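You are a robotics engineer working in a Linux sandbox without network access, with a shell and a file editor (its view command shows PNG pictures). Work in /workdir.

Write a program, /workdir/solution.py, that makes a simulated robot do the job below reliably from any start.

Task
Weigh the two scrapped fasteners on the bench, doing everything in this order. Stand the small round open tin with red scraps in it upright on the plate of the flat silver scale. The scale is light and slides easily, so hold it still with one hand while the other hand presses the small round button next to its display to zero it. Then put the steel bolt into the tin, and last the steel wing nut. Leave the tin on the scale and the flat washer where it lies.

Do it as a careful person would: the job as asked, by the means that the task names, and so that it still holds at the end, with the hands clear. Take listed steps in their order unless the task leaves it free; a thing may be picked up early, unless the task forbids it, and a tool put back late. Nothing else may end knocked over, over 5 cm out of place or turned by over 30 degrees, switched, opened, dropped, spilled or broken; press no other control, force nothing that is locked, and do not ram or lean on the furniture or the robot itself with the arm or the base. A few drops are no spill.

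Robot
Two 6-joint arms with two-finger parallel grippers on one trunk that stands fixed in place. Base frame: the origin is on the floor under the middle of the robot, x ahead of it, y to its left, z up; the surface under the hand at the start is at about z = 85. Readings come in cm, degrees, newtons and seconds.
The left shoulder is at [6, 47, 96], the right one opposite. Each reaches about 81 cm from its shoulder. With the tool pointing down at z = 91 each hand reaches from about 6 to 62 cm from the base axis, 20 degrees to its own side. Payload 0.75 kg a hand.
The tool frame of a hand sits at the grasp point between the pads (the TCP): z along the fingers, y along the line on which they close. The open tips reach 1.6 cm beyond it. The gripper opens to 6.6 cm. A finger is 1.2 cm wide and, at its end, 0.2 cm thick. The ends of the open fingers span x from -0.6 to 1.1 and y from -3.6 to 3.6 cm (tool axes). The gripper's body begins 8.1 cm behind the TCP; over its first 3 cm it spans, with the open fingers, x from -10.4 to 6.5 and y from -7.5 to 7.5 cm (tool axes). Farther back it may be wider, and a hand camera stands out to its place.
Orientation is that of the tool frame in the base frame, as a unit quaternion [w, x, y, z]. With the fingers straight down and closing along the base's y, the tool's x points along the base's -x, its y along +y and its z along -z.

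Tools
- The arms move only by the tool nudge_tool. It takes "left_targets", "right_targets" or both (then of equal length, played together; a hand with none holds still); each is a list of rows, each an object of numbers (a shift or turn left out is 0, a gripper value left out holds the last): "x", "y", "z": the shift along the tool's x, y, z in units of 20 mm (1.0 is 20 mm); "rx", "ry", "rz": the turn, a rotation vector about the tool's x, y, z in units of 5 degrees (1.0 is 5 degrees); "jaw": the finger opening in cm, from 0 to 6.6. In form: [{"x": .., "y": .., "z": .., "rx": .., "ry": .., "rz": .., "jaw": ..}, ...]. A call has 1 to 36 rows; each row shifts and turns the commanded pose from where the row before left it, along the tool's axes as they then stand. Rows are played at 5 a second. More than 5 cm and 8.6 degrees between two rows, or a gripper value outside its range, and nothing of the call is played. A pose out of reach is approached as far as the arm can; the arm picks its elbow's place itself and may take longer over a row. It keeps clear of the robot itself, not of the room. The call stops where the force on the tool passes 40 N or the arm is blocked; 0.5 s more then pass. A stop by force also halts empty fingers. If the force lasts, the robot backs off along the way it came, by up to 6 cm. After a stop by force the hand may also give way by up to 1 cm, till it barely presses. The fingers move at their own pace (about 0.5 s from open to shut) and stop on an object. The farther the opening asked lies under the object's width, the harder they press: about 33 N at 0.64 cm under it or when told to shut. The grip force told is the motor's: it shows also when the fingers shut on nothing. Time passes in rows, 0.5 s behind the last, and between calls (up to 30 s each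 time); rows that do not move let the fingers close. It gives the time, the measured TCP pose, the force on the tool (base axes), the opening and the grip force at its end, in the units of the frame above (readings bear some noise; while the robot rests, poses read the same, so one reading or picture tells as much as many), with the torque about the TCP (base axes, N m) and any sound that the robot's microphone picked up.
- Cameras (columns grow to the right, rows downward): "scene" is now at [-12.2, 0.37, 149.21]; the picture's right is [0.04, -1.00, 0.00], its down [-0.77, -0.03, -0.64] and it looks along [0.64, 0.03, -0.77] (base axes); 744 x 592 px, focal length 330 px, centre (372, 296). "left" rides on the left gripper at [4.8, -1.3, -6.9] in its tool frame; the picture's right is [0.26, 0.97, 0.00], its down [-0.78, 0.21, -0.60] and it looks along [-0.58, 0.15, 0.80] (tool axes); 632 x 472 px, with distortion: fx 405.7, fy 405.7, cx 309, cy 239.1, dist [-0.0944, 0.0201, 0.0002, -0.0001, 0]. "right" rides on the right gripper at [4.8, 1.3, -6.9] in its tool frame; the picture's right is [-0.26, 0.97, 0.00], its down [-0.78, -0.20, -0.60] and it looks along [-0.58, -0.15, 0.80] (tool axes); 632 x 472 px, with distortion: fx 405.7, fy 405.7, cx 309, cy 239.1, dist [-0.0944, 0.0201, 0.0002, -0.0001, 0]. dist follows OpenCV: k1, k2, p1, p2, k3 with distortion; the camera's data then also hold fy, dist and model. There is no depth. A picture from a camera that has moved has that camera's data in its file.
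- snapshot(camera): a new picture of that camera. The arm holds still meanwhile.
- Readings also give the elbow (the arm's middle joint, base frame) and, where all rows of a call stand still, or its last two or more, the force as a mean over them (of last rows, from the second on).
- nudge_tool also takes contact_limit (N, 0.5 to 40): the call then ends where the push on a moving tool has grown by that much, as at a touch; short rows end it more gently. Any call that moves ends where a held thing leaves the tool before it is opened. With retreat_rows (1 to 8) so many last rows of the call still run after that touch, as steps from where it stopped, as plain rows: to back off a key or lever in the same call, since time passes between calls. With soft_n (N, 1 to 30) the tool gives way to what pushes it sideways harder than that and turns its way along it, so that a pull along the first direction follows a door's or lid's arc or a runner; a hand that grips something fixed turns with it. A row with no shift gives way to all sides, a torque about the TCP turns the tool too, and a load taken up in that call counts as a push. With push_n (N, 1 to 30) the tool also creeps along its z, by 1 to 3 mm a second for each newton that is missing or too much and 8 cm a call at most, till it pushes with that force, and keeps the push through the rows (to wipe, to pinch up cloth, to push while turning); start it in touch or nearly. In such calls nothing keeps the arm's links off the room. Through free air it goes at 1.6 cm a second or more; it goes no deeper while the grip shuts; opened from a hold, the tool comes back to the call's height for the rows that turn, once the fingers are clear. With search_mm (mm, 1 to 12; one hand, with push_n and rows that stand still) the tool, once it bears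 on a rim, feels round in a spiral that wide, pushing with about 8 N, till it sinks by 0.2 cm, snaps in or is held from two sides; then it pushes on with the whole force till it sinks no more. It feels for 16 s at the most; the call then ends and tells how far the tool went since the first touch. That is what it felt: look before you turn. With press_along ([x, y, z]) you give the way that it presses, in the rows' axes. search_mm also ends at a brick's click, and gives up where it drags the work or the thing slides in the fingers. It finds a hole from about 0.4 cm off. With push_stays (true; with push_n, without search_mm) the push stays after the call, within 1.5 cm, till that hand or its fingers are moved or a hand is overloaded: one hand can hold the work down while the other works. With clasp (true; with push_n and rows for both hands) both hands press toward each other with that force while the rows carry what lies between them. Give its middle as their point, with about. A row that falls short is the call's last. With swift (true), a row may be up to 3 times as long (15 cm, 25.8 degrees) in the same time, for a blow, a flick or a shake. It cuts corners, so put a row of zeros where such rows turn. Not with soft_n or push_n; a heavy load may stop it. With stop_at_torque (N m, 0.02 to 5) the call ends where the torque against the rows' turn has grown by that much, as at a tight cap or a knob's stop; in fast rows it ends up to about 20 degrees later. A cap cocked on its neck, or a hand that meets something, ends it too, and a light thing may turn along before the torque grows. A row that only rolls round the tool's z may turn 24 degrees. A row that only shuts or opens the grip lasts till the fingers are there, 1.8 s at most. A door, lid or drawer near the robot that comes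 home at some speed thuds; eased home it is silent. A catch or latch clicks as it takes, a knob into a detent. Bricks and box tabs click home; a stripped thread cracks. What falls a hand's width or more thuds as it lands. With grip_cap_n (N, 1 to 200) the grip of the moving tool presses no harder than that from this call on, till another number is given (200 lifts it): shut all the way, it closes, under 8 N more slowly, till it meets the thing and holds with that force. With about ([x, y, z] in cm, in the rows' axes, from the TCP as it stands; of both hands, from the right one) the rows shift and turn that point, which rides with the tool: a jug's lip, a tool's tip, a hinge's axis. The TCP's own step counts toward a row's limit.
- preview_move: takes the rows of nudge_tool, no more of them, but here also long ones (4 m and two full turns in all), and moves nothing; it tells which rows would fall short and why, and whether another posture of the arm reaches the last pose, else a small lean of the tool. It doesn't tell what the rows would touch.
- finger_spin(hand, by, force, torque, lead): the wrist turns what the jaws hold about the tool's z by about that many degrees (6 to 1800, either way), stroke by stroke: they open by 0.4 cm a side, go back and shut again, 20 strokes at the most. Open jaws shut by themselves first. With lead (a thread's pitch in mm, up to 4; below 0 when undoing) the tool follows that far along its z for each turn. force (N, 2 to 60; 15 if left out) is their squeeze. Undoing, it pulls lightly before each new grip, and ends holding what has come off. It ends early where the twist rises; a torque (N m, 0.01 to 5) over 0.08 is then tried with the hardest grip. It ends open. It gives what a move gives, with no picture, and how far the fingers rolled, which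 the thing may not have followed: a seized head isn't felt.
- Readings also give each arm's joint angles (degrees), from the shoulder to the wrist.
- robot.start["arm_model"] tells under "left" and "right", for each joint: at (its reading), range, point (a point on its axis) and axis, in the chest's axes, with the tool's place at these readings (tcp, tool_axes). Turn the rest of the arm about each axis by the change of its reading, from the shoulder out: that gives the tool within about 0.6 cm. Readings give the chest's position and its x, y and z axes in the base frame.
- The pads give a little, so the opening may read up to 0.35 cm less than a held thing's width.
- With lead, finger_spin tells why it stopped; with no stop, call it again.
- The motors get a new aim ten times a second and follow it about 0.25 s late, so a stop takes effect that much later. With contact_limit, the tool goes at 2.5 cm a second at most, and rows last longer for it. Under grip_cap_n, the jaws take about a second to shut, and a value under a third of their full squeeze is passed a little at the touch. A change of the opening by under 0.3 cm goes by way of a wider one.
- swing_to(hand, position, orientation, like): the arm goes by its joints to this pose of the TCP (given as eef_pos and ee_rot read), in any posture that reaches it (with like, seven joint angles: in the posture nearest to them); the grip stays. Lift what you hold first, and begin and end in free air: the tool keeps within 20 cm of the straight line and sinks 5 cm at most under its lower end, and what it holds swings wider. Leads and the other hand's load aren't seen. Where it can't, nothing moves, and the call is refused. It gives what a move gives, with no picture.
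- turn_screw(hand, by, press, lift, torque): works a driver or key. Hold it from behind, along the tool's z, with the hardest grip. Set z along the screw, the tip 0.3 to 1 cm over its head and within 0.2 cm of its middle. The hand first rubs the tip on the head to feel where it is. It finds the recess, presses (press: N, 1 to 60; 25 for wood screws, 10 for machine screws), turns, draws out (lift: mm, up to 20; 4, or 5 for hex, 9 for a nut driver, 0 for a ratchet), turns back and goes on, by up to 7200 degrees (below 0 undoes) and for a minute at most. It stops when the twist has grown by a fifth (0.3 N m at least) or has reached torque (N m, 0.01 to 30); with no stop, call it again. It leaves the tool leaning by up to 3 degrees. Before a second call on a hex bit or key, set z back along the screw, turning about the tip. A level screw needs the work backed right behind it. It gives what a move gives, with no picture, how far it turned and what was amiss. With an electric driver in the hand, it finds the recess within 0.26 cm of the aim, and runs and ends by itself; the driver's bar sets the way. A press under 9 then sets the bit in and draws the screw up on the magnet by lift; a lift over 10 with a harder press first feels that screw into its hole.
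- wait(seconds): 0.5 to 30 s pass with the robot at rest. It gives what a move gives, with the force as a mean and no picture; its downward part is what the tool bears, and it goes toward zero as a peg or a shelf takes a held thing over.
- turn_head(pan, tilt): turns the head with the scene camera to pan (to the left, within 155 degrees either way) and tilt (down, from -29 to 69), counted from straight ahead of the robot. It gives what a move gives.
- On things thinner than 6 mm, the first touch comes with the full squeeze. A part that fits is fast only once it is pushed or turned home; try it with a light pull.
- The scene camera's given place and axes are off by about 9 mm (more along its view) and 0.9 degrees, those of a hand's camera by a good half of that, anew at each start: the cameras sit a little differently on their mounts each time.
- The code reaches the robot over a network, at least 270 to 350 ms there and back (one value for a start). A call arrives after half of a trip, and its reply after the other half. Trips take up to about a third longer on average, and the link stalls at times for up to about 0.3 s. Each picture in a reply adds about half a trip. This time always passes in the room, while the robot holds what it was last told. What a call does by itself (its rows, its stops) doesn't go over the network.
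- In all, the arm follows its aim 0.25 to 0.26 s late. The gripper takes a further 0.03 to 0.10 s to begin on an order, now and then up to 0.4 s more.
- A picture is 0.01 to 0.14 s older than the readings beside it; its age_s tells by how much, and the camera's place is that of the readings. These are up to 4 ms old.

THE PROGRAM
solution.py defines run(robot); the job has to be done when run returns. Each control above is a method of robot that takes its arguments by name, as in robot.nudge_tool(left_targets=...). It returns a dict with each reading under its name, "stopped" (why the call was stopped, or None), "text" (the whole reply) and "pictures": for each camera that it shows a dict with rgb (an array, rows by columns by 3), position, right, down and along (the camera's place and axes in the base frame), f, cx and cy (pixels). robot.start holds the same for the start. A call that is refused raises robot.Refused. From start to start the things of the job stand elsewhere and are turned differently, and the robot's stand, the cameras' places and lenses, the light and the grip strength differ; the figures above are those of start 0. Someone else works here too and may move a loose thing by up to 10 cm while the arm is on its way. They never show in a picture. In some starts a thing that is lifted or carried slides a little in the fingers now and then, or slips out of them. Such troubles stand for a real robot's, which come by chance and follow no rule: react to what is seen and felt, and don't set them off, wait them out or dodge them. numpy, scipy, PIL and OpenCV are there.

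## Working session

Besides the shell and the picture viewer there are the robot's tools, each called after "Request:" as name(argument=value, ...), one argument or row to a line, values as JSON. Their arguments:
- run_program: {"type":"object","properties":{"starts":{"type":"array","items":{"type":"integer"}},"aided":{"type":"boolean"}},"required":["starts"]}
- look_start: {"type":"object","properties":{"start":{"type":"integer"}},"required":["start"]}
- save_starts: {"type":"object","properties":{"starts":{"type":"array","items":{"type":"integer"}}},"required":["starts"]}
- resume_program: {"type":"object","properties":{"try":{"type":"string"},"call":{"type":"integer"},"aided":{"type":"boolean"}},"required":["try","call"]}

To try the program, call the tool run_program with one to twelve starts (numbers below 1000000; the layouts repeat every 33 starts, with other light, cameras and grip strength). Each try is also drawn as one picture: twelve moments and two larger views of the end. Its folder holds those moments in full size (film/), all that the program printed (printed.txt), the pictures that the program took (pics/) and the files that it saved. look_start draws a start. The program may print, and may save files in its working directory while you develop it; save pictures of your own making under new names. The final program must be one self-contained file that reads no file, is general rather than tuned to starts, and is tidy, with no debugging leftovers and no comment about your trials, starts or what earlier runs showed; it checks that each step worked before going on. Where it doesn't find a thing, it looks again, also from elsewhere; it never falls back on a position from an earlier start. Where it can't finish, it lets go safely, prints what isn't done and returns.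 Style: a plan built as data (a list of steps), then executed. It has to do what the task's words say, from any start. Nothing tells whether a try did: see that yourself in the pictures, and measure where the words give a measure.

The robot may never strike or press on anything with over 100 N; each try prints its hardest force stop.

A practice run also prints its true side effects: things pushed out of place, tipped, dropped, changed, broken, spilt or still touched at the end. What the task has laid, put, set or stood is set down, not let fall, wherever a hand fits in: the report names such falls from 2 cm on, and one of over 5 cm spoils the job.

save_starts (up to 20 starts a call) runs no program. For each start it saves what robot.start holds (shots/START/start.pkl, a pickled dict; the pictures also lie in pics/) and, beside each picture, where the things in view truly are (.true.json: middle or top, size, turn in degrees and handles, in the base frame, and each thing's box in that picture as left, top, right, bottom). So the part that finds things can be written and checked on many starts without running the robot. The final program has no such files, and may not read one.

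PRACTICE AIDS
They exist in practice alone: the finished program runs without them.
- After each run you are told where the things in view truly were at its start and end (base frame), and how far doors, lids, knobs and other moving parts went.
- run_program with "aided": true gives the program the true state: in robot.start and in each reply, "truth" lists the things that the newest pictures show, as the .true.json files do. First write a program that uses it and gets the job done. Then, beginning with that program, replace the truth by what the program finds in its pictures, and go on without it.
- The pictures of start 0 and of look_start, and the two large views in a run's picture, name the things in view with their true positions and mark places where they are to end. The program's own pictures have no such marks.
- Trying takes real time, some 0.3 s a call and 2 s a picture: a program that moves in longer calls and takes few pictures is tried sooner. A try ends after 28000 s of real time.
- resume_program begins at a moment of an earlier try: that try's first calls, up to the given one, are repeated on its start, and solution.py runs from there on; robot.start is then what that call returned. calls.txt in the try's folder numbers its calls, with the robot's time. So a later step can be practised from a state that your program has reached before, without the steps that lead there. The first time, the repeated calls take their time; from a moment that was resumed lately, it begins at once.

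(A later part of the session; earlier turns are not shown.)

```bash
cd /workdir && cat src/a_head.py src/b_vision.py
```

```text
"""Weigh a bolt and a wing nut in a tin on a bench scale, with two arms.

The scene camera finds the things roughly and the hand cameras place them
exactly. Each hand camera is calibrated on its own fingertips, and each arm on
the level top of the scale. Lengths are in cm and angles in degrees.
"""
import itertools
from collections import namedtuple

import cv2
import numpy as np
from scipy.ndimage import map_coordinates
from scipy.optimize import least_squares
from scipy.spatial.transform import Rotation

# The bench and the things. A place is (x, y, z, yaw); the scale's own x runs from its
# display to its far end, and its origin is the middle of its top.
BENCH = 85.0
PLATE = BENCH + 1.8
BENCH_MIDDLE, BENCH_HALF = (43.0, 3.0), (27.0, 65.0)
SCALE_HALF = np.array([11.0, 8.5])
PAN = (1.8, 0.0, 0.0)
DISPLAY, DISPLAY_HALF = (-8.6, 0.0, 0.0), (1.21, 3.0)
BUTTON = (-8.6, -5.5, 0.3)
HOLD_SPOT = (-8.4, 5.8, 0.0)
TIN_RADIUS = 4.4
TIN_HEIGHT = 7.0
PART_HEIGHT = 0.8
LOOK_HEIGHT = PLATE + TIN_HEIGHT + 3.2
SAFE_HEIGHT = LOOK_HEIGHT + 2.0

# The arms, and the hand in its tool frame.
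UPPER_ARM, FOREARM, WRIST = 30.58, 30.0, 19.97
MAX_SPAN, MIN_REACH, MAX_ROLL = 59.5, 20.0, 140.0
MAX_FRICTION = 12.0
TIP = np.array([0.2, 0.0, 1.6])
WIDE_OPEN = 6.6
DOWN = np.diag([-1.0, 1.0, -1.0])
UP = np.array([0.0, 0.0, 1.0])

# How things are handled.
PINCH_JAW, PINCH_DEPTH, TIN_TAPER, MAX_TIN_LEAN = 3.4, 2.4, 4.0, 33
PART_JAW, NARROW_JAW, RELEASE_JAW, DEEPEST, RELAY_COST = 3.8, 2.3, 1.7, 5.2, 14.0
HEAD_POSES = [(0, 55), (20, 62), (-20, 48)]
ATTEMPTS = 5


class StepFailed(Exception):
    """An attempt did not work out; the step may be tried again."""


def turn(vector):
    """The rotation matrix of a rotation vector."""
    return Rotation.from_rotvec(vector, degrees=True).as_matrix()


def rotation_vector(matrix):
    return Rotation.from_matrix(matrix).as_rotvec(degrees=True)


def heading(angle):
    """The level unit vector at this angle from the x axis."""
    return np.array([np.cos(np.radians(angle)), np.sin(np.radians(angle)), 0.0])


def bearing(vector):
    return np.degrees(np.arctan2(vector[1], vector[0]))


def wrap(angle, period=360.0):
    return (angle + period / 2) % period - period / 2


def apart(a, b):
    """The level distance between two points."""
    return float(np.hypot(a[0] - b[0], a[1] - b[1]))


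def on_thing(place, local):
    """Points given in a thing's own frame, in the base frame."""
    return place[:3] + np.asarray(local) @ turn(place[3] * UP).T


def scale_gap(scale, points):
    """The level distance of points from the scale's edge, negative on the scale."""
    local = ((np.asarray(points)[..., :3] - scale[:3]) @ turn(scale[3] * UP))[..., :2]
    beyond = np.abs(local) - SCALE_HALF
    return np.linalg.norm(np.maximum(beyond, 0), axis=-1) + np.minimum(beyond.max(-1), 0)


# ---------------------------------------------------------------- pictures

def camera_axes(picture):
    axes = np.array([picture["right"], picture["down"], picture["along"]], float).T
    return Rotation.from_matrix(axes).as_matrix()


def blur(image, sigma):
    return cv2.GaussianBlur(image.astype(np.float32), (0, 0), sigma)


def masked_blur(image, mask, sigma):
    return blur(np.where(mask, image, 0), sigma) / (blur(mask, sigma) + 1e-6)


def disc(radius):
    size = 2 * max(1, int(round(radius))) + 1
    return cv2.getStructuringElement(cv2.MORPH_ELLIPSE, (size, size))


def morph(mask, operation, radius):
    return cv2.morphologyEx(mask.astype(np.uint8), operation, disc(radius)) > 0


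def read_off(image, pixels, outside=np.nan):
    return map_coordinates(image, [pixels[..., 1], pixels[..., 0]], order=1, cval=outside)


def level_grid(middle, half, step):
    """Points on a level plane, indexed by x and then y."""
    xs, ys = (m + step * np.arange(-int(h / step), int(h / step) + 1) for m, h in zip(middle, half))
    return np.stack(np.meshgrid(xs, ys, [middle[2]], indexing="ij"), -1)[:, :, 0]


class View:
    """A picture with its camera's pose.

    Its channels are log brightness and two log colour ratios, which shadows hardly
    change: tint is high on steel and low on the greenish bench and display, and red
    is high inside the tin.
    """

    def __init__(self, picture):
        self.axes, self.eye = camera_axes(picture), np.array(picture["position"], float)
        self.focal = np.array([picture["f"], picture.get("fy", picture["f"])])
        self.centre = np.array([picture["cx"], picture["cy"]])
        self.k1, self.k2 = picture.get("dist", (0.0, 0.0))[:2]
        self.grey = picture["rgb"].astype(np.float32).mean(2)
        red, green, blue = np.moveaxis(np.log(blur(picture["rgb"], 1.0) + 10), 2, 0)
        self.channels = {"light": np.log(blur(self.grey, 0.6) + 10),
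                         "tint": (red + blue) / 2 - green, "red": red - green}
        self.hidden = np.zeros(self.grey.shape, np.float32)
        self.tool = None

    def hide(self, pixels, margin):
        """Mark the convex hull of these pixels as covered."""
        hull = cv2.convexHull(np.clip(pixels, -5000, 5000).astype(np.int32))
        cv2.fillConvexPoly(self.hidden, hull, 1.0)
        cv2.polylines(self.hidden, [hull], True, 1.0, 2 * margin)

    def project(self, points, axes=None, eye=None):
        local = (points - (self.eye if eye is None else eye)) @ (self.axes if axes is None else axes)
        flat = local[..., :2] / np.maximum(local[..., 2:], 0.5)
        r2 = np.minimum((flat ** 2).sum(-1, keepdims=True), 1.5)
        return flat * (1 + self.k1 * r2 + self.k2 * r2 ** 2) * self.focal + self.centre

    def sample(self, channel, points):
        """A channel's values at points in the room; NaN where they can't be seen."""
        pixels = self.project(points)
        values = read_off(self.channels[channel], pixels)
        return np.where(read_off(self.hidden, pixels, 1.0) > 0, np.nan, values)

    def pixel_size(self, point):
        return np.linalg.norm(point[:3] - self.eye) / self.focal[0]


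# A stretch of a thing's outline: the channel falls by about `contrast` going outward.
Edge = namedtuple("Edge", "points normals channel contrast")
Outline = namedtuple("Outline", "edges grain slack")
Sighting = namedtuple("Sighting", "place tilt spread support")


def round_edge(middle, radius, count, channel, contrast):
    normals = np.array([heading(a) for a in np.arange(count) * 360 / count])
    return Edge(middle + radius * normals, normals, channel, contrast)


def box_edge(middle, half, corner, spacing, channel, contrast):
    points, normals = [], []
    for axis, sign in itertools.product((0, 1), (-1, 1)):
        normal, along, run = sign * np.eye(3)[axis], np.eye(3)[1 - axis], half[1 - axis] - corner
        for offset in np.linspace(-run, run, int(2 * run / spacing) + 2):
            points.append(middle + half[axis] * normal + offset * along)
            normals.append(normal)
    return Edge(np.array(points), np.array(normals), channel, contrast)


ORIGIN = np.zeros(3)
SCALE_OUTLINE = Outline([box_edge(-0.12 * UP, SCALE_HALF, 2.1, 0.9, "tint", 0.025),
                         box_edge(DISPLAY, DISPLAY_HALF, 0.3, 0.45, "tint", -0.04),
                         round_edge(BUTTON - 0.1 * UP, 0.9, 14, "light", -0.35)], 0.65, 0.12)
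TIN_OUTLINE = Outline([round_edge(ORIGIN, TIN_RADIUS, 45, "red", 0.05),
                       round_edge(ORIGIN, TIN_RADIUS - 0.08, 45, "light", -0.25)], 0.5, 0.2)
BOLT_OUTLINE = Outline([box_edge(ORIGIN, (2.9, 0.32), 0.2, 0.15, "tint", 0.03)], 0.3, 0.14)
NUT_OUTLINE = Outline([round_edge(ORIGIN, 0.38, 14, "light", -0.8),
                       round_edge(ORIGIN, 0.66, 14, "tint", 0.025)], 0.16, 0.12)


def search(view, outline, middle, half, yaws):
    """The level places within `half` of `middle` where most of the outline shows, the best first."""
    step = outline.grain / 2
    pad = int(max(np.linalg.norm(edge.points, axis=1).max() for edge in outline.edges) / step) + 4
    grid = level_grid(middle, np.add(half, pad * step), step)
    rows, columns = np.array(grid.shape[:2]) - 2 * pad
    maps = [(view.sample(edge.channel, grid) / edge.contrast).astype(np.float32) for edge in outline.edges]
    tallies = np.zeros((len(yaws), rows, columns), np.float32)
    for yaw, votes in zip(yaws, tallies):
        for edge, image in zip(outline.edges, maps):
            inner, outer = (np.rint((edge.points / step + d * edge.normals) @ turn(yaw * UP).T).astype(int) + pad
                            for d in (-2, 2))
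            for (i, j, _), (k, m, _) in zip(inner, outer):
                fall = image[i:i + rows, j:j + columns] - image[k:k + rows, m:m + columns]
                votes += cv2.patchNaNs(np.clip(fall, -0.5, 1) - 0.3, 0)
    best = blur(tallies.max(0), 1.0)
    for _ in range(3):
        i, j = np.unravel_index(best.argmax(), best.shape)
        yield np.r_[grid[i + pad, j + pad], yaws[tallies[:, i, j].argmax()]]
        cv2.circle(best, (int(j), int(i)), 4, -np.inf, -1)


def trace(view, edge, axes, origin, reach):
    """Near an edge's expected place, the sight lines to where it shows (NaN where it doesn't)."""
    step = view.pixel_size(origin) / 2
    offsets = step * np.arange(-int(reach / step) - 4, int(reach / step) + 5)
    sideways = np.cross(UP, edge.normals)
    line = edge.points[:, None] + offsets[:, None] * edge.normals[:, None]
    profile = np.mean([view.sample(edge.channel, origin + (line + d * sideways[:, None]) @ axes.T)
                       for d in (-0.12, 0.0, 0.12)], 0) / edge.contrast
    fall = np.nan_to_num(profile[:, :-8] - profile[:, 8:], nan=-1)
    rays = origin + line[np.arange(len(line)), fall.argmax(1) + 4] @ axes.T - view.eye
    rays[fall.max(1) < 0.35] = np.nan
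    return rays


def fit(view, outline, guess, height_doubt=0.05, tilt_doubt=0.2):
    """Lay an outline exactly on the picture, starting from a level place."""
    points = np.concatenate([edge.points for edge in outline.edges])
    normals = np.concatenate([edge.normals for edge in outline.edges])
    pixel = view.pixel_size(guess)

    def axes_of(state):
        return turn([state[4], state[5], 0]) @ turn(state[3] * UP)

    def misses(state, rays, seen):
        eye, rays = (view.eye - state[:3]) @ axes_of(state), rays[seen] @ axes_of(state)
        hits = eye + rays * ((points[seen, 2] - eye[2]) / rays[:, 2])[:, None]
        return ((hits - points[seen]) * normals[seen]).sum(1) / pixel

    state = start = np.r_[guess, 0.0, 0.0]
    doubt = np.array([3.0, 3.0, height_doubt, 20.0, tilt_doubt, tilt_doubt])
    for reach in np.maximum(outline.grain * np.array([1.8, 1.2, 0.75, 0.45]), 3 * pixel):
        rays = np.concatenate([trace(view, edge, axes_of(state), state[:3], reach) for edge in outline.edges])
        seen = np.isfinite(rays[:, 0])
        for _ in range(3):
            weights = 0.5 / np.sqrt(1 + (3 * misses(state, rays, seen) * pixel / reach) ** 2)
            result = least_squares(lambda s: np.r_[misses(s, rays, seen) * weights, (s - start) / doubt], state)
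            state = result.x
    found = (np.abs(misses(state, rays, seen)) < max(1.5, outline.slack / pixel)).sum()
    in_view = np.isfinite(view.sample("light", state[:3] + points @ axes_of(state).T)).sum()
    support = found / max(in_view, min(40, 0.5 * len(points)))
    return Sighting(state[:4], state[4:], np.linalg.inv(result.jac.T @ result.jac), support)


def find(view, outline, middle, half, yaws=(0,), **doubts):
    sightings = [fit(view, outline, guess, **doubts) for guess in search(view, outline, middle, half, yaws)]
    return max(sightings, key=lambda sighting: sighting.support)
```

```bash
cd /workdir && cat src/c_parts.py src/d_arm.py
```

```text
def crossing(view, points, z):
    """Where the sight lines to these points pass a height."""
    return view.eye + (points - view.eye) * (z - view.eye[2]) / (points[..., 2:] - view.eye[2])


def behind_tin(view, tin, points):
    """Whether the tin stands on these points or hides them from the camera."""
    return np.any([np.linalg.norm((crossing(view, points, z) - tin[:3])[..., :2], axis=-1) < TIN_RADIUS + 0.8
                   for z in np.linspace(tin[2] - TIN_HEIGHT, tin[2], 6)], 0)


def patches(mask):
    count, labels = cv2.connectedComponents(mask.astype(np.uint8))
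    return (labels == label for label in range(1, count))


def open_bench(view, grid, step, scale, tin):
    """Where on a level grid the bench shows, with the small things on it."""
    light, tint = view.sample("light", grid), view.sample("tint", grid)
    covered = (np.isnan(light) | behind_tin(view, tin, grid) | (scale_gap(scale, crossing(view, grid, BENCH)) < 1.3)
               | (scale_gap(scale, crossing(view, grid, PLATE)) < 0.9))
    if covered.mean() > 0.9:
        return np.zeros_like(covered)
    tint = masked_blur(tint, ~covered, 0.5 / step)
    bright = ~covered & (light > np.percentile(light[~covered], 85) - 0.5)
    bench = morph(bright & (np.abs(tint - np.percentile(tint[bright], 30)) < 0.016), cv2.MORPH_OPEN, 1.0 / step)
    outline = np.zeros(bench.shape, np.uint8)
    if bench.any():
        cv2.fillConvexPoly(outline, cv2.convexHull(cv2.findNonZero(bench.astype(np.uint8))), 1)
    free = morph(outline, cv2.MORPH_ERODE, 5 + 0.5 / step) & ~covered
    for patch in patches(morph(free & ~bench, cv2.MORPH_OPEN, 0.8 / step)):
        if np.ptp(grid[patch], axis=0).max() > 9:
            free &= ~morph(patch, cv2.MORPH_DILATE, 1.2 / step)
    return free


def open_plate(view, grid, step, scale, tin):
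    """Where on a level grid the bare top of the scale shows."""
    local = (crossing(view, grid, PLATE) - scale[:3]) @ turn(scale[3] * UP)
    controls = (local[..., 0] < -6.9) & (local[..., 1] < 3.5) & (local[..., 1] > -7.0)
    return (np.isfinite(view.sample("light", grid)) & (scale_gap(scale, crossing(view, grid, PLATE)) < -0.7)
            & ~controls & ~behind_tin(view, tin, grid))


Blob = namedtuple("Blob", "place length width shade contrast")


def spot_blobs(view, middle, half, surface, scale, tin):
    """Small things that lie on the bench or the scale, by their sharp contrast to a smooth ground."""
    middle = np.r_[middle[:2], surface + PART_HEIGHT]
    grain = max(0.15, 1.6 * view.pixel_size(middle))
    step = grain / 2.5
    grid = level_grid(middle, half, step)
    free = (open_bench if surface == BENCH else open_plate)(view, grid, step, scale, tin)
    light = view.sample("light", grid)
    ripple = np.where(free, light - masked_blur(light, free, 2.5), 0)
    detail = np.sqrt(blur(ripple ** 2, 1.7))
    blobs = []
    for patch in patches(morph(free & (detail > 0.03), cv2.MORPH_CLOSE, 0.4 / step)):
        contrast = detail[patch].max()
        core = patch & (detail > min(0.35 * contrast, 0.05))
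        if contrast > 0.06 and core.sum() * step ** 2 > 0.8:
            points = grid[core][:, :2]
            axes = np.linalg.eigh(np.cov(points.T))[1]
            low, high = np.percentile(points @ axes, [0.5, 99.5], axis=0)
            ground = np.median(light[morph(patch, cv2.MORPH_DILATE, 1.0 / step) & free])
            place = np.r_[axes @ (low + high) / 2, middle[2], bearing(axes[:, 1])]
            blobs.append(Blob(place, *(high - low)[::-1], np.nanmean(light[core]) - ground, contrast))
    return blobs


Part = namedtuple("Part", "name outline yaws lengths half_size twists thickest")
BOLT = Part("bolt", BOLT_OUTLINE, range(0, 180, 5), (4.8, 7.5), (2.9, 0.8, 1.7), (0,), 1.3)
WING_NUT = Part("wing nut", NUT_OUTLINE, (0,), (2.0, 4.8), (1.9, 0.6, 1.9), (0, -15, 15, -30, 30), 2.2)


def find_part(view, part, near, surface, scale, tin, tumbled):
    """A fastener's place in a close view. One that has tumbled may lie in any way, so its size has to do."""
    blobs = [blob for blob in spot_blobs(view, near, (10, 10), surface, scale, tin) if blob.width > 1.1]
    blobs.sort(key=lambda blob: apart(blob.place, near))
    for blob in blobs:
        sighting = find(view, part.outline, blob.place, [part.half_size[0]] * 2, part.yaws)
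        if sighting.support > (0.58 if part is BOLT else 0.72) and blob.length > part.lengths[0]:
            return np.r_[sighting.place[:3], (sighting if part is BOLT else blob).place[3]]
    for blob in blobs if tumbled else ():
        washer = blob.length < 3.1 and blob.width > 0.75 * blob.length
        if part.lengths[0] < blob.length < part.lengths[1] and blob.contrast > 0.12 and not washer:
            return blob.place
    return None


Text = namedtuple("Text", "glare ink")
TEXT_GRID = level_grid(DISPLAY, np.subtract(DISPLAY_HALF, 0.2), 0.04)


def read_display(view, scale):
    """The dark strokes on the display, straightened, and how much glare spoils them."""
    light = blur(view.sample("light", on_thing(scale, TEXT_GRID)), 1.0)
    ground = cv2.morphologyEx(light, cv2.MORPH_CLOSE, disc(14))
    depth = ground - light
    if np.isnan(light).any() or depth.max() < 0.1:
        return Text(np.inf, None)
    ink = depth / np.maximum(blur(cv2.dilate(depth, disc(9)), 4.0), 0.3 * depth.max())
    return Text(np.ptp(ground[:, 15:-15]) / depth.max(), ink)


def shows_zero(ink):
    """Whether the text is as short as one digit and the unit."""
    return np.abs(TEXT_GRID[ink > 0.6][:, 1]).max() < 1.8


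def same_text(ink, other):
    return cv2.matchTemplate(blur(ink, 1.5), blur(other, 1.5)[4:-4, 4:-4], cv2.TM_CCOEFF_NORMED).max() > 0.85


# ---------------------------------------------------------------- the hands

class Pose:
    """Where the fingertips are, how the hand is turned, and which way it leans from straight down."""

    def __init__(self, tip, yaw=0.0, lean=(0.0, 0.0)):
        self.tip, self.yaw, self.lean = np.array(tip[:3], float), yaw, np.array(lean[:2], float)
        self.axes = turn([self.lean[1], -self.lean[0], 0]) @ turn(yaw * UP) @ DOWN

    def shifted(self, shift):
        return Pose(self.tip + shift, self.yaw, self.lean)

    def at_height(self, z):
        return self.shifted((z - self.tip[2]) * UP)

    def drawn_back(self, distance):
        return self.shifted(-distance * self.axes[:, 2])

    def toward(self, goal, share):
        return Pose(*(a + share * (b - a) for a, b in
                      ((self.tip, goal.tip), (self.yaw, goal.yaw), (self.lean, goal.lean))))

    def locate(self, local):
        """Points given in the tool frame, in the base frame."""
        return self.tip + (local - TIP) @ self.axes.T


def finger_edge(side, x_end, outer, back, jaw):
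    """Points on one of the four edges of a tapered finger, `back` behind its end."""
    x = 0.705 + 0.205 * back if x_end > 0 else -0.275 - 0.357 * back
    y = jaw / 2 + (0.213 + 0.424 * back if outer else 0.098 * back)
    return np.column_stack([x, side * y, TIP[2] - back])


def finger_shape(side, jaw, length):
    back = np.linspace(0, length, int(length / 0.5) + 1)
    return np.concatenate([finger_edge(side, x_end, outer, back, jaw) for x_end in (-1, 1) for outer in (0, 1)])


def box_points(*spans):
    return np.array(list(itertools.product(*(np.linspace(a, b, int((b - a) / 2.5) + 2) for a, b in spans))))


def carriage_shape(side, jaw):
    return box_points((-3.4, 2.6), (jaw / 2, jaw / 2 + 3.6), (-8.1, -4.2)) * [1, side, 1]


def hand_shape(jaw):
    """Points all over the fingers, the camera and the front of the gripper's body."""
    return np.concatenate([finger_shape(-1, jaw, 8.0), finger_shape(1, jaw, 8.0),
                           box_points((3.3, 6.5), (-3.0, 3.0), (-8.1, -5.8)),
                           box_points((-10.4, 6.5), (-7.5, 7.5), (-11.1, -8.1))])


def finger_silhouette():
    """Points along the open fingers' outline as the hand camera sees it: (points, tangents, inward)."""
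    back, pieces = np.linspace(0.3, 3.0, 14), []
    for side in (-1, 1):
        corners = [finger_edge(side, x_end, 0, np.zeros(1), WIDE_OPEN)[0] for x_end in (-1, 1)]
        for points, inward in ((finger_edge(side, -1, 0, back, WIDE_OPEN), (1, 0, 0)),
                               (finger_edge(side, 1, 1, back, WIDE_OPEN), (-1, 0, 0)),
                               (np.linspace(*corners, 10)[1:-1], (0, 0, -1))):
            pieces.append([points, np.gradient(points, axis=0), np.tile(inward, (len(points), 1))])
    return (np.concatenate(piece) for piece in zip(*pieces))


def calibrate_mount(views, axes, eye):
    """The hand camera's true pose in the tool frame, from pictures of the wide open fingers."""
    points, tangents, inward = finger_silhouette()
    project = views[0].project
    grey = np.mean([view.grey for view in views], 0)

    def outline(state):
        return project(points, turn(state[3:]) @ axes, eye + state[:3])

    pixels = project(points, axes, eye)
    along = project(points + 0.05 * tangents, axes, eye) - pixels
    normals = along[:, ::-1] * [-1, 1] / np.linalg.norm(along, axis=1, keepdims=True)
    normals *= np.sign(((pixels - project(points + 0.01 * inward, axes, eye)) * normals).sum(1, keepdims=True))

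    shifts = np.array(list(itertools.product(*(np.arange(-r, r + 0.01, 0.1) for r in (1.3, 1.1, 1.9)))))
    light = np.log(blur(grey, 1.5) + 15)
    pixels = project(points, axes, (eye + shifts)[:, None])
    rise = read_off(light, pixels + 4 * normals, 0.0) - read_off(light, pixels - 4 * normals, 9.0)
    state = np.r_[shifts[np.clip(rise, -0.5, 1).mean(1).argmax()], 0, 0, 0]
    for reach in (6, 3):
        line = outline(state)[:, None] + np.arange(-reach, reach, 0.25)[:, None] * normals[:, None]
        profile = read_off(blur(grey, 0.8), line, 0.0)
        rise = profile[:, 4:] - profile[:, :-4]
        edge, seen = line[np.arange(len(line)), rise.argmax(1) + 2], rise.max(1) > 8
        state = least_squares(lambda s: np.r_[((outline(s) - edge) * normals).sum(1) * seen, s[:3] / 0.6, s[3:] / 0.3],
                              state, loss="soft_l1").x
    support = np.mean(seen & (np.abs(((outline(state) - edge) * normals).sum(1)) < 1.5))
    return turn(state[3:]) @ axes, eye + state[:3], support


class Arm:
    """One arm. All its poses are true ones: the readings, corrected by its estimated joint offsets."""

    def __init__(self, robot, readings, side):
        self.robot, self.readings, self.side = robot, readings, side
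        self.shoulder = np.add(readings["arm_model"][side]["point"][1], readings["chest position"])
        axes, tcp = self.read_tool()
        first = View(readings["pictures"][side])
        self.mount = self.told_mount = (axes.T @ first.axes, (first.eye - tcp) @ axes)
        self.finger_views = [first]
        self.calibrated = False
        self.offsets, self.spread = np.zeros(9), np.diag([2.0] * 6 + [0.3] * 3) ** 2
        self.scene_offset = np.zeros(4)
        self.picked_at = self.carry_height = None

    def read(self, name):
        return self.readings[f"{self.side}_{name}"]

    def read_tool(self):
        return Rotation.from_quat(np.roll(self.read("ee_rot"), -1)).as_matrix(), np.array(self.read("eef_pos"), float)

    def error_model(self, axes, tcp):
        """How the tool's place and turn follow from six joint offsets and a shift of the whole arm."""
        wrist = tcp - WRIST * axes[:, 2]
        span = min(np.linalg.norm(wrist - self.shoulder), UPPER_ARM + FOREARM - 0.01)
        outward = (wrist - self.shoulder) / np.linalg.norm(wrist - self.shoulder)
        hinge = heading(bearing(outward) + 90)
        along = (span ** 2 + UPPER_ARM ** 2 - FOREARM ** 2) / (2 * span)
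        elbow = self.shoulder + along * outward + np.sqrt(UPPER_ARM ** 2 - along ** 2) * np.cross(outward, hinge)
        joints = np.array([UP, hinge, hinge, wrist - elbow, np.cross(wrist - elbow, axes[:, 2]), axes[:, 2]])
        joints /= np.linalg.norm(joints, axis=1, keepdims=True)
        levers = tcp - np.array([self.shoulder, self.shoulder, elbow, wrist, wrist, wrist])
        return np.block([[np.radians(np.cross(joints, levers)).T, np.eye(3)], [joints.T, np.zeros((3, 3))]])

    def corrected(self, axes, tcp):
        error = self.error_model(axes, tcp) @ self.offsets
        return turn(error[3:]) @ axes, tcp + error[:3]

    def pose(self):
        axes, tcp = self.corrected(*self.read_tool())
        lean = heading(bearing(axes[:, 2])) * np.degrees(np.arccos(np.clip(-axes[2, 2], -1, 1)))
        upright = turn([-lean[1], lean[0], 0]) @ axes
        return self.posed(tcp + axes @ TIP, bearing(-upright[:, 0]), lean)

    def azimuth(self, point):
        return bearing(point[:3] - self.shoulder)

    def posed(self, tip, yaw, lean):
        """A pose whose yaw is counted the way the wrist has to roll to it."""
        return Pose(tip, self.azimuth(tip) + wrap(yaw - self.azimuth(tip)), lean)

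    def overreach(self, pose):
        """By how much a pose lies beyond the arm's level reach."""
        wrist = pose.locate(-WRIST * UP)
        return apart(wrist, self.shoulder) - np.sqrt(MAX_SPAN ** 2 - (wrist[2] - self.shoulder[2]) ** 2)

    def elbow_bend(self, pose):
        span = np.linalg.norm(pose.locate(-WRIST * UP) - self.shoulder)
        return 2 * np.degrees(np.arccos(min(span / (UPPER_ARM + FOREARM), 1)))

    def reaches(self, pose, spare=0.0):
        return (self.overreach(pose) <= -spare and apart(pose.tip, self.shoulder) > MIN_REACH
                and abs(pose.yaw - self.azimuth(pose.tip)) < MAX_ROLL)

    def within_reach(self, pose):
        return pose.shifted(-max(self.overreach(pose), 0) * heading(self.azimuth(pose.locate(-WRIST * UP))))

    # Moving

    def command(self, rows, **options):
        """Play rows. One stop is let pass where the arm is stretched, as friction alone reads near the limit there."""
        stopped_before = self.readings.pop("stopped", None)
        self.readings.pop("heard", None)
        self.readings.update(self.robot.nudge_tool(**{f"{self.side}_targets": rows}, **options))
        if self.readings["stopped"] and (stopped_before or self.overreach(self.pose()) < -4.0):
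            raise StepFailed(f"the {self.side} arm was stopped: {self.readings['stopped']}")

    def glide(self, goal, pace):
        """One call's stretch of the straight way to a pose, slow where the elbow is nearly straight.

        Returns True if it was the last stretch.
        """
        start = self.pose()

        def along(shares):
            return [start] + [self.within_reach(start.toward(goal, share)) for share in shares[1:]]

        shares = np.linspace(0, 1, 21)
        bends = np.minimum([self.elbow_bend(pose) for pose in along(shares)], 42)
        angle = abs(goal.yaw - start.yaw) + np.linalg.norm(goal.lean - start.lean)
        even = max(np.linalg.norm(goal.tip - start.tip), angle / 2.4, 0.01) / pace / 20
        rows_needed = np.r_[0, np.cumsum(np.maximum(even, np.abs(np.diff(bends)) / 1.6))]
        count = int(rows_needed[-1]) + 1
        path = along(np.interp(np.linspace(0, rows_needed[-1], count + 1)[:17], rows_needed, shares))
        rows = []
        for a, b in zip(path, path[1:]):
            shift, twist = (b.locate(np.zeros(3)) - a.locate(np.zeros(3))) @ a.axes, rotation_vector(a.axes.T @ b.axes)
            rows.append(dict(zip(("x", "y", "z", "rx", "ry", "rz"), np.r_[shift / 2, twist / 5].tolist())))
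        self.command(rows)
        return count == len(rows)

    def move(self, goal, tolerance=0.8, pace=3.0):
        """Go to a pose and make up for what friction holds the soft joints back.

        A hand on its way down is never raised again, so that the friction keeps its direction.
        """
        goal = self.within_reach(goal)
        sinking, corrections = goal.tip[2] < self.pose().tip[2] + 0.3, 0
        for _ in range(12):
            now = self.pose()
            aim = goal.at_height(now.tip[2]) if sinking and 0 < goal.tip[2] - now.tip[2] < 0.8 else goal
            turned = np.linalg.norm(rotation_vector(now.axes.T @ aim.axes))
            if apart(aim.tip, now.tip) < tolerance and abs(aim.tip - now.tip)[2] < max(tolerance, 0.3) and turned < 3:
                return
            if corrections == 4:
                break
            corrections += self.glide(aim, pace)
        if np.linalg.norm(goal.tip - self.pose().tip) > tolerance + 0.8:
            raise StepFailed(f"the {self.side} hand didn't get where it was sent")

    def travel(self, goal, height, tolerance=0.8, pace=3.0):
        """Go to a pose by a way that is no lower than `height`."""
        now = self.pose()
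        if now.tip[2] < height - 0.8:
            self.move(now.at_height(height), pace=pace)
        if goal.tip[2] < height:
            self.move(goal.at_height(height), 2.0, pace)
        self.move(goal, tolerance, pace)

    def lower(self, above, goal):
        """Ease down the line from one pose to another. Returns how far short a touch has stopped the hand."""
        for _ in range(12):
            before = self.pose().tip[2]
            if before < goal.tip[2] + 0.3:
                break
            share = (above.tip[2] - before + 1.6) / (above.tip[2] - goal.tip[2])
            self.glide(above.toward(goal, np.clip(share, 0, 1)), 1.0)
            if before - self.pose().tip[2] < 0.4 and self.read("contact_force")[2] > MAX_FRICTION:
                break
        return self.pose().tip[2] - goal.tip[2]

    def touch_down(self, height, force, **options):
        """Creep down to a surface that the fingertips should meet at `height`; returns by how much they missed it."""
        downward = (self.read_tool()[0].T @ -UP).tolist()
        for count in range(10):
            before = self.pose().tip[2]
            self.command([{}] * 6, push_n=force, press_along=downward, **options)
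            now = self.pose().tip[2]
            if (count and before - now < 0.08) or now < height - 2.0 or self.readings.get("heard") == "click":
                break
        return now - height

    def land(self, at, force, tolerance=0.2, **options):
        """Aim from just above a pose, then come down until something bears the hand; returns as touch_down does."""
        above = at.shifted(2.2 * UP)
        self.move(above, tolerance, 1.5)
        self.lower(above, at.shifted(0.7 * UP))
        return self.touch_down(at.tip[2], force, **options)

    def set_jaw(self, opening):
        if abs(opening - self.read("finger_gap")) > 0.15:
            self.command([{"jaw": opening}])

    def holds(self):
        return self.picked_at is not None and self.read("finger_gap") > 0.08

    # Looking

    def viewpoint(self, target, distance, yaw=None):
        """The most upright pose, high above everything, that shows a point just off the fingertips."""
        yaw = self.azimuth(target) if yaw is None else yaw
        sight = np.array([-0.41, -0.07 * np.sign(self.told_mount[1][1]), 0.91])
        for lean in range(0, 45, 5):
            pose = self.posed(target[:3], yaw, lean * heading(self.azimuth(target)))
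            pose = pose.shifted(target[:3] - pose.locate(self.mount[1] + distance * sight))
            ray = pose.axes @ sight
            pose = pose.shifted(ray * max(LOOK_HEIGHT - pose.tip[2], 0) / min(ray[2], -0.3))
            if self.overreach(pose) < -2.0:
                break
        return pose

    def look(self):
        view = View(self.robot.snapshot(camera=self.side)["pictures"][self.side])
        axes = view.axes @ self.told_mount[0].T
        view.tool = (axes, view.eye - axes @ self.told_mount[1])
        jaw = self.read("finger_gap")
        if not self.calibrated and jaw > WIDE_OPEN - 0.15:
            self.finger_views.append(view)
            *self.mount, support = calibrate_mount(self.finger_views, *self.told_mount)
            self.calibrated = support > 0.7
        for side in (-1, 1):
            for shape in (finger_shape(side, jaw, 6.5), carriage_shape(side, jaw)):
                view.hide(view.project(shape, *self.mount), 5)
        return self.place_camera(view)

    def place_camera(self, view):
        axes, tcp = self.corrected(*view.tool)
        view.axes, view.eye = axes @ self.mount[0], tcp + axes @ self.mount[1]
        return view

    def learn(self, view, sighting, height):
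        """Refine the joint offsets by a sighting of something level at a known height (a Kalman step).

        Returns the thing's place as it follows from the new offsets.
        """
        model = self.error_model(*view.tool)
        lever = sighting.place[:3] - view.tool[1]
        observed = np.vstack([model[2] + np.radians(np.cross(model[3:].T, lever))[:, 2], model[3:5]])
        noise = sighting.spread[np.ix_((2, 4, 5), (2, 4, 5))] + np.diag([0.1, 0.25, 0.25]) ** 2
        self.spread += np.diag([0.1] * 6 + [0.05] * 3) ** 2
        gain = self.spread @ observed.T @ np.linalg.inv(observed @ self.spread @ observed.T + noise)
        self.offsets += gain @ np.r_[height - sighting.place[2], -sighting.tilt]
        self.spread -= gain @ observed @ self.spread
        middle, direction = np.array([sighting.place[:3] - view.eye, heading(sighting.place[3])]) @ view.axes
        self.place_camera(view)
        return np.r_[(view.eye + view.axes @ middle)[:2], height, bearing(view.axes @ direction)]
```

```bash
cd /workdir && cat src/e_plan.py
```

```text
# ---------------------------------------------------------------- choosing how to grip

Way = namedtuple("Way", "cost above at jaw", defaults=[None])
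NO_WAY = Way(np.inf, None, None)


def clearance(points, scale, tin, into_tin=False):
    """The least distance of these points from the scale and from the tin, or from its wall when reaching in."""
    radius = np.linalg.norm((points - tin[:3])[:, :2], axis=1)
    aside = TIN_RADIUS - 0.15 - 0.06 * (tin[2] - points[:, 2]) - radius if into_tin else radius - TIN_RADIUS
    from_scale = np.inf if scale is None else np.maximum(scale_gap(scale, points), points[:, 2] - PLATE).min()
    return min(np.maximum(aside, points[:, 2] - tin[2]).min(), from_scale)


def resting(pose, jaw, height):
    """The pose lowered or raised until the lowest part of the fingertips is at this height."""
    tips = pose.locate(np.concatenate([finger_shape(side, jaw, 0) for side in (-1, 1)]))
    return pose.shifted((height - tips[:, 2].min()) * UP)


def plan_part_grip(arm, part, place, scale, tin):
    """The most upright way to close the fingers across a fastener."""
    on_bench = place[2] < PLATE
    leans = [(0, 0)] + list(itertools.product(range(4, 41, 4), range(0, 360, 20)))
    options = []
    for flip, twist, (lean, toward) in itertools.product((0, 180), part.twists, leans):
        yaw, toward = place[3] + flip + twist, arm.azimuth(place) + toward
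        slant = lean * abs(np.sin(np.radians(toward - yaw)))
        roll = abs(wrap(yaw - arm.azimuth(place)))
        options.append((0.5 * lean + slant + 0.3 * abs(twist) + 0.01 * roll, yaw, lean, toward))
    for jaw, margin, penalty in ((PART_JAW, 1.2, 0), (NARROW_JAW, 0.2, 20)):
        shape = hand_shape(jaw)
        for cost, yaw, lean, toward in sorted(options):
            at = arm.posed(place[:3] - 0.3 * UP, yaw, lean * heading(toward))
            at = resting(at.drawn_back(-0.4), jaw, place[2] - PART_HEIGHT)
            above = at.drawn_back(5.0)
            if arm.reaches(at, 0.9) and arm.reaches(above, 0.5) and all(
                    clearance(pose.locate(shape), scale if on_bench else None, tin) > margin for pose in (at, above)):
                return Way(cost + penalty, above, at, jaw)
    return NO_WAY


def held_shape(part, lean):
    """The corners of a fastener, in the frame of a tool that has gripped it with this forward lean."""
    length, width, height = part.half_size
    return TIP + box_points((-length, length), (-width, width), (-height, 0.0)) * [1, 0.5, 1] @ turn([0, -lean, 0])


def plan_insertion(arm, load, tin):
    """The way to bring a held fastener deepest into the tin without touching its wall."""
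    shape = np.concatenate([hand_shape(RELEASE_JAW), load])
    outward = heading(arm.azimuth(tin))
    best = NO_WAY
    for lean, roll, offset in itertools.product(range(0, 40, 3), range(-120, 121, 30), (0.0, -0.4, 0.4, 0.8, 1.2)):
        rim = arm.posed(tin[:3] + offset * outward, arm.azimuth(tin) + roll, lean * outward)
        effort = 0.1 * lean + 0.003 * abs(roll) + 0.3 * abs(offset) + 0.8 * max(arm.overreach(rim) + 2.0, 0)
        hanging = tin[2] - rim.locate(load)[:, 2].min()
        for depth in np.arange(DEEPEST - 0.5 * hanging, 1.9, -0.25):
            cost = effort + 8 * (DEEPEST - depth)
            at = rim.shifted(-depth * UP)
            if cost >= best.cost or not arm.reaches(at, 0.2):
                break
            for slant in (0.0, 0.5, 1.0):
                above = at.drawn_back(slant * (depth + hanging)).at_height(tin[2] + hanging + 2.0)
                if cost < best.cost and arm.reaches(above) and all(
                        clearance(at.toward(above, share).locate(shape), None, tin, True) > 0.45
                        for share in (0, 0.25, 0.5, 0.75)):
                    best = Way(cost, above, at)
    return best


def wall_pinch(arm, tin, yaw, side, lean):
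    """The pose that pinches the tin's wall, the tin to one side, the hand leaning along the wall."""
    along, inward = heading(yaw), side * heading(yaw + 90)
    depth = PINCH_DEPTH * np.cos(np.radians(lean))
    ahead = 0.5 * depth * np.tan(np.radians(lean))
    return arm.posed(tin[:3] - (TIN_RADIUS - 0.15) * inward + ahead * along - depth * UP, yaw,
                     lean * along + TIN_TAPER * inward)


def plan_tin_carry(arm, tin, goal):
    """The most upright pinch that reaches the tin and its goal: (cost, pinch at the tin, pinch at the goal)."""
    for lean in range(0, 40, 3):
        plans = []
        for side in (-1, 1):
            ends = []
            for place in (tin, goal):
                azimuth, options = arm.azimuth(place), []
                for yaw in azimuth + np.arange(-130, 131, 10):
                    pose = wall_pinch(arm, place, yaw, side, lean)
                    if arm.reaches(pose.at_height(max(tin[2], goal[2]) + 1.0), 0.3):
                        far_side = -side * heading(yaw + 90)[0]
                        options.append((abs(yaw - azimuth) / 90 + 2 * far_side, (yaw, side, lean)))
                ends.append(min(options, default=(np.inf, None)))
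            plans.append((ends[0][0] + ends[1][0], ends[0][1], ends[1][1]))
        awkwardness, start, end = min(plans, key=lambda plan: plan[0])
        if np.isfinite(awkwardness):
            return lean, start, end
    return np.inf, None, None


def plan_fingertip(arm, scale, spot, tin):
    """The way to set the shut fingertips on a spot of the scale, leaning away from the other hand."""
    point = on_thing(scale, spot)
    across, outward = heading(scale[3] - 90 * np.sign(spot[1])), heading(arm.azimuth(point))
    for lean in range(0, 45, 3):
        at = arm.posed(point, scale[3], lean * outward + max(20 - lean * outward @ across, 0) * across)
        tips = at.locate(np.concatenate([finger_shape(side, 0, 0) for side in (-1, 1)]))
        at = at.shifted(point - tips[tips[:, 2] < tips[:, 2].min() + 0.15].mean(0))
        above = at.drawn_back(1.5).at_height(at.tip[2] + 4.5)
        if arm.reaches(at.shifted(1.5 * UP), 0.5) and clearance(at.locate(hand_shape(0)), None, tin) > 0.5:
            return Way(lean, above, at)
    raise StepFailed(f"the {arm.side} hand can't reach the scale")
```

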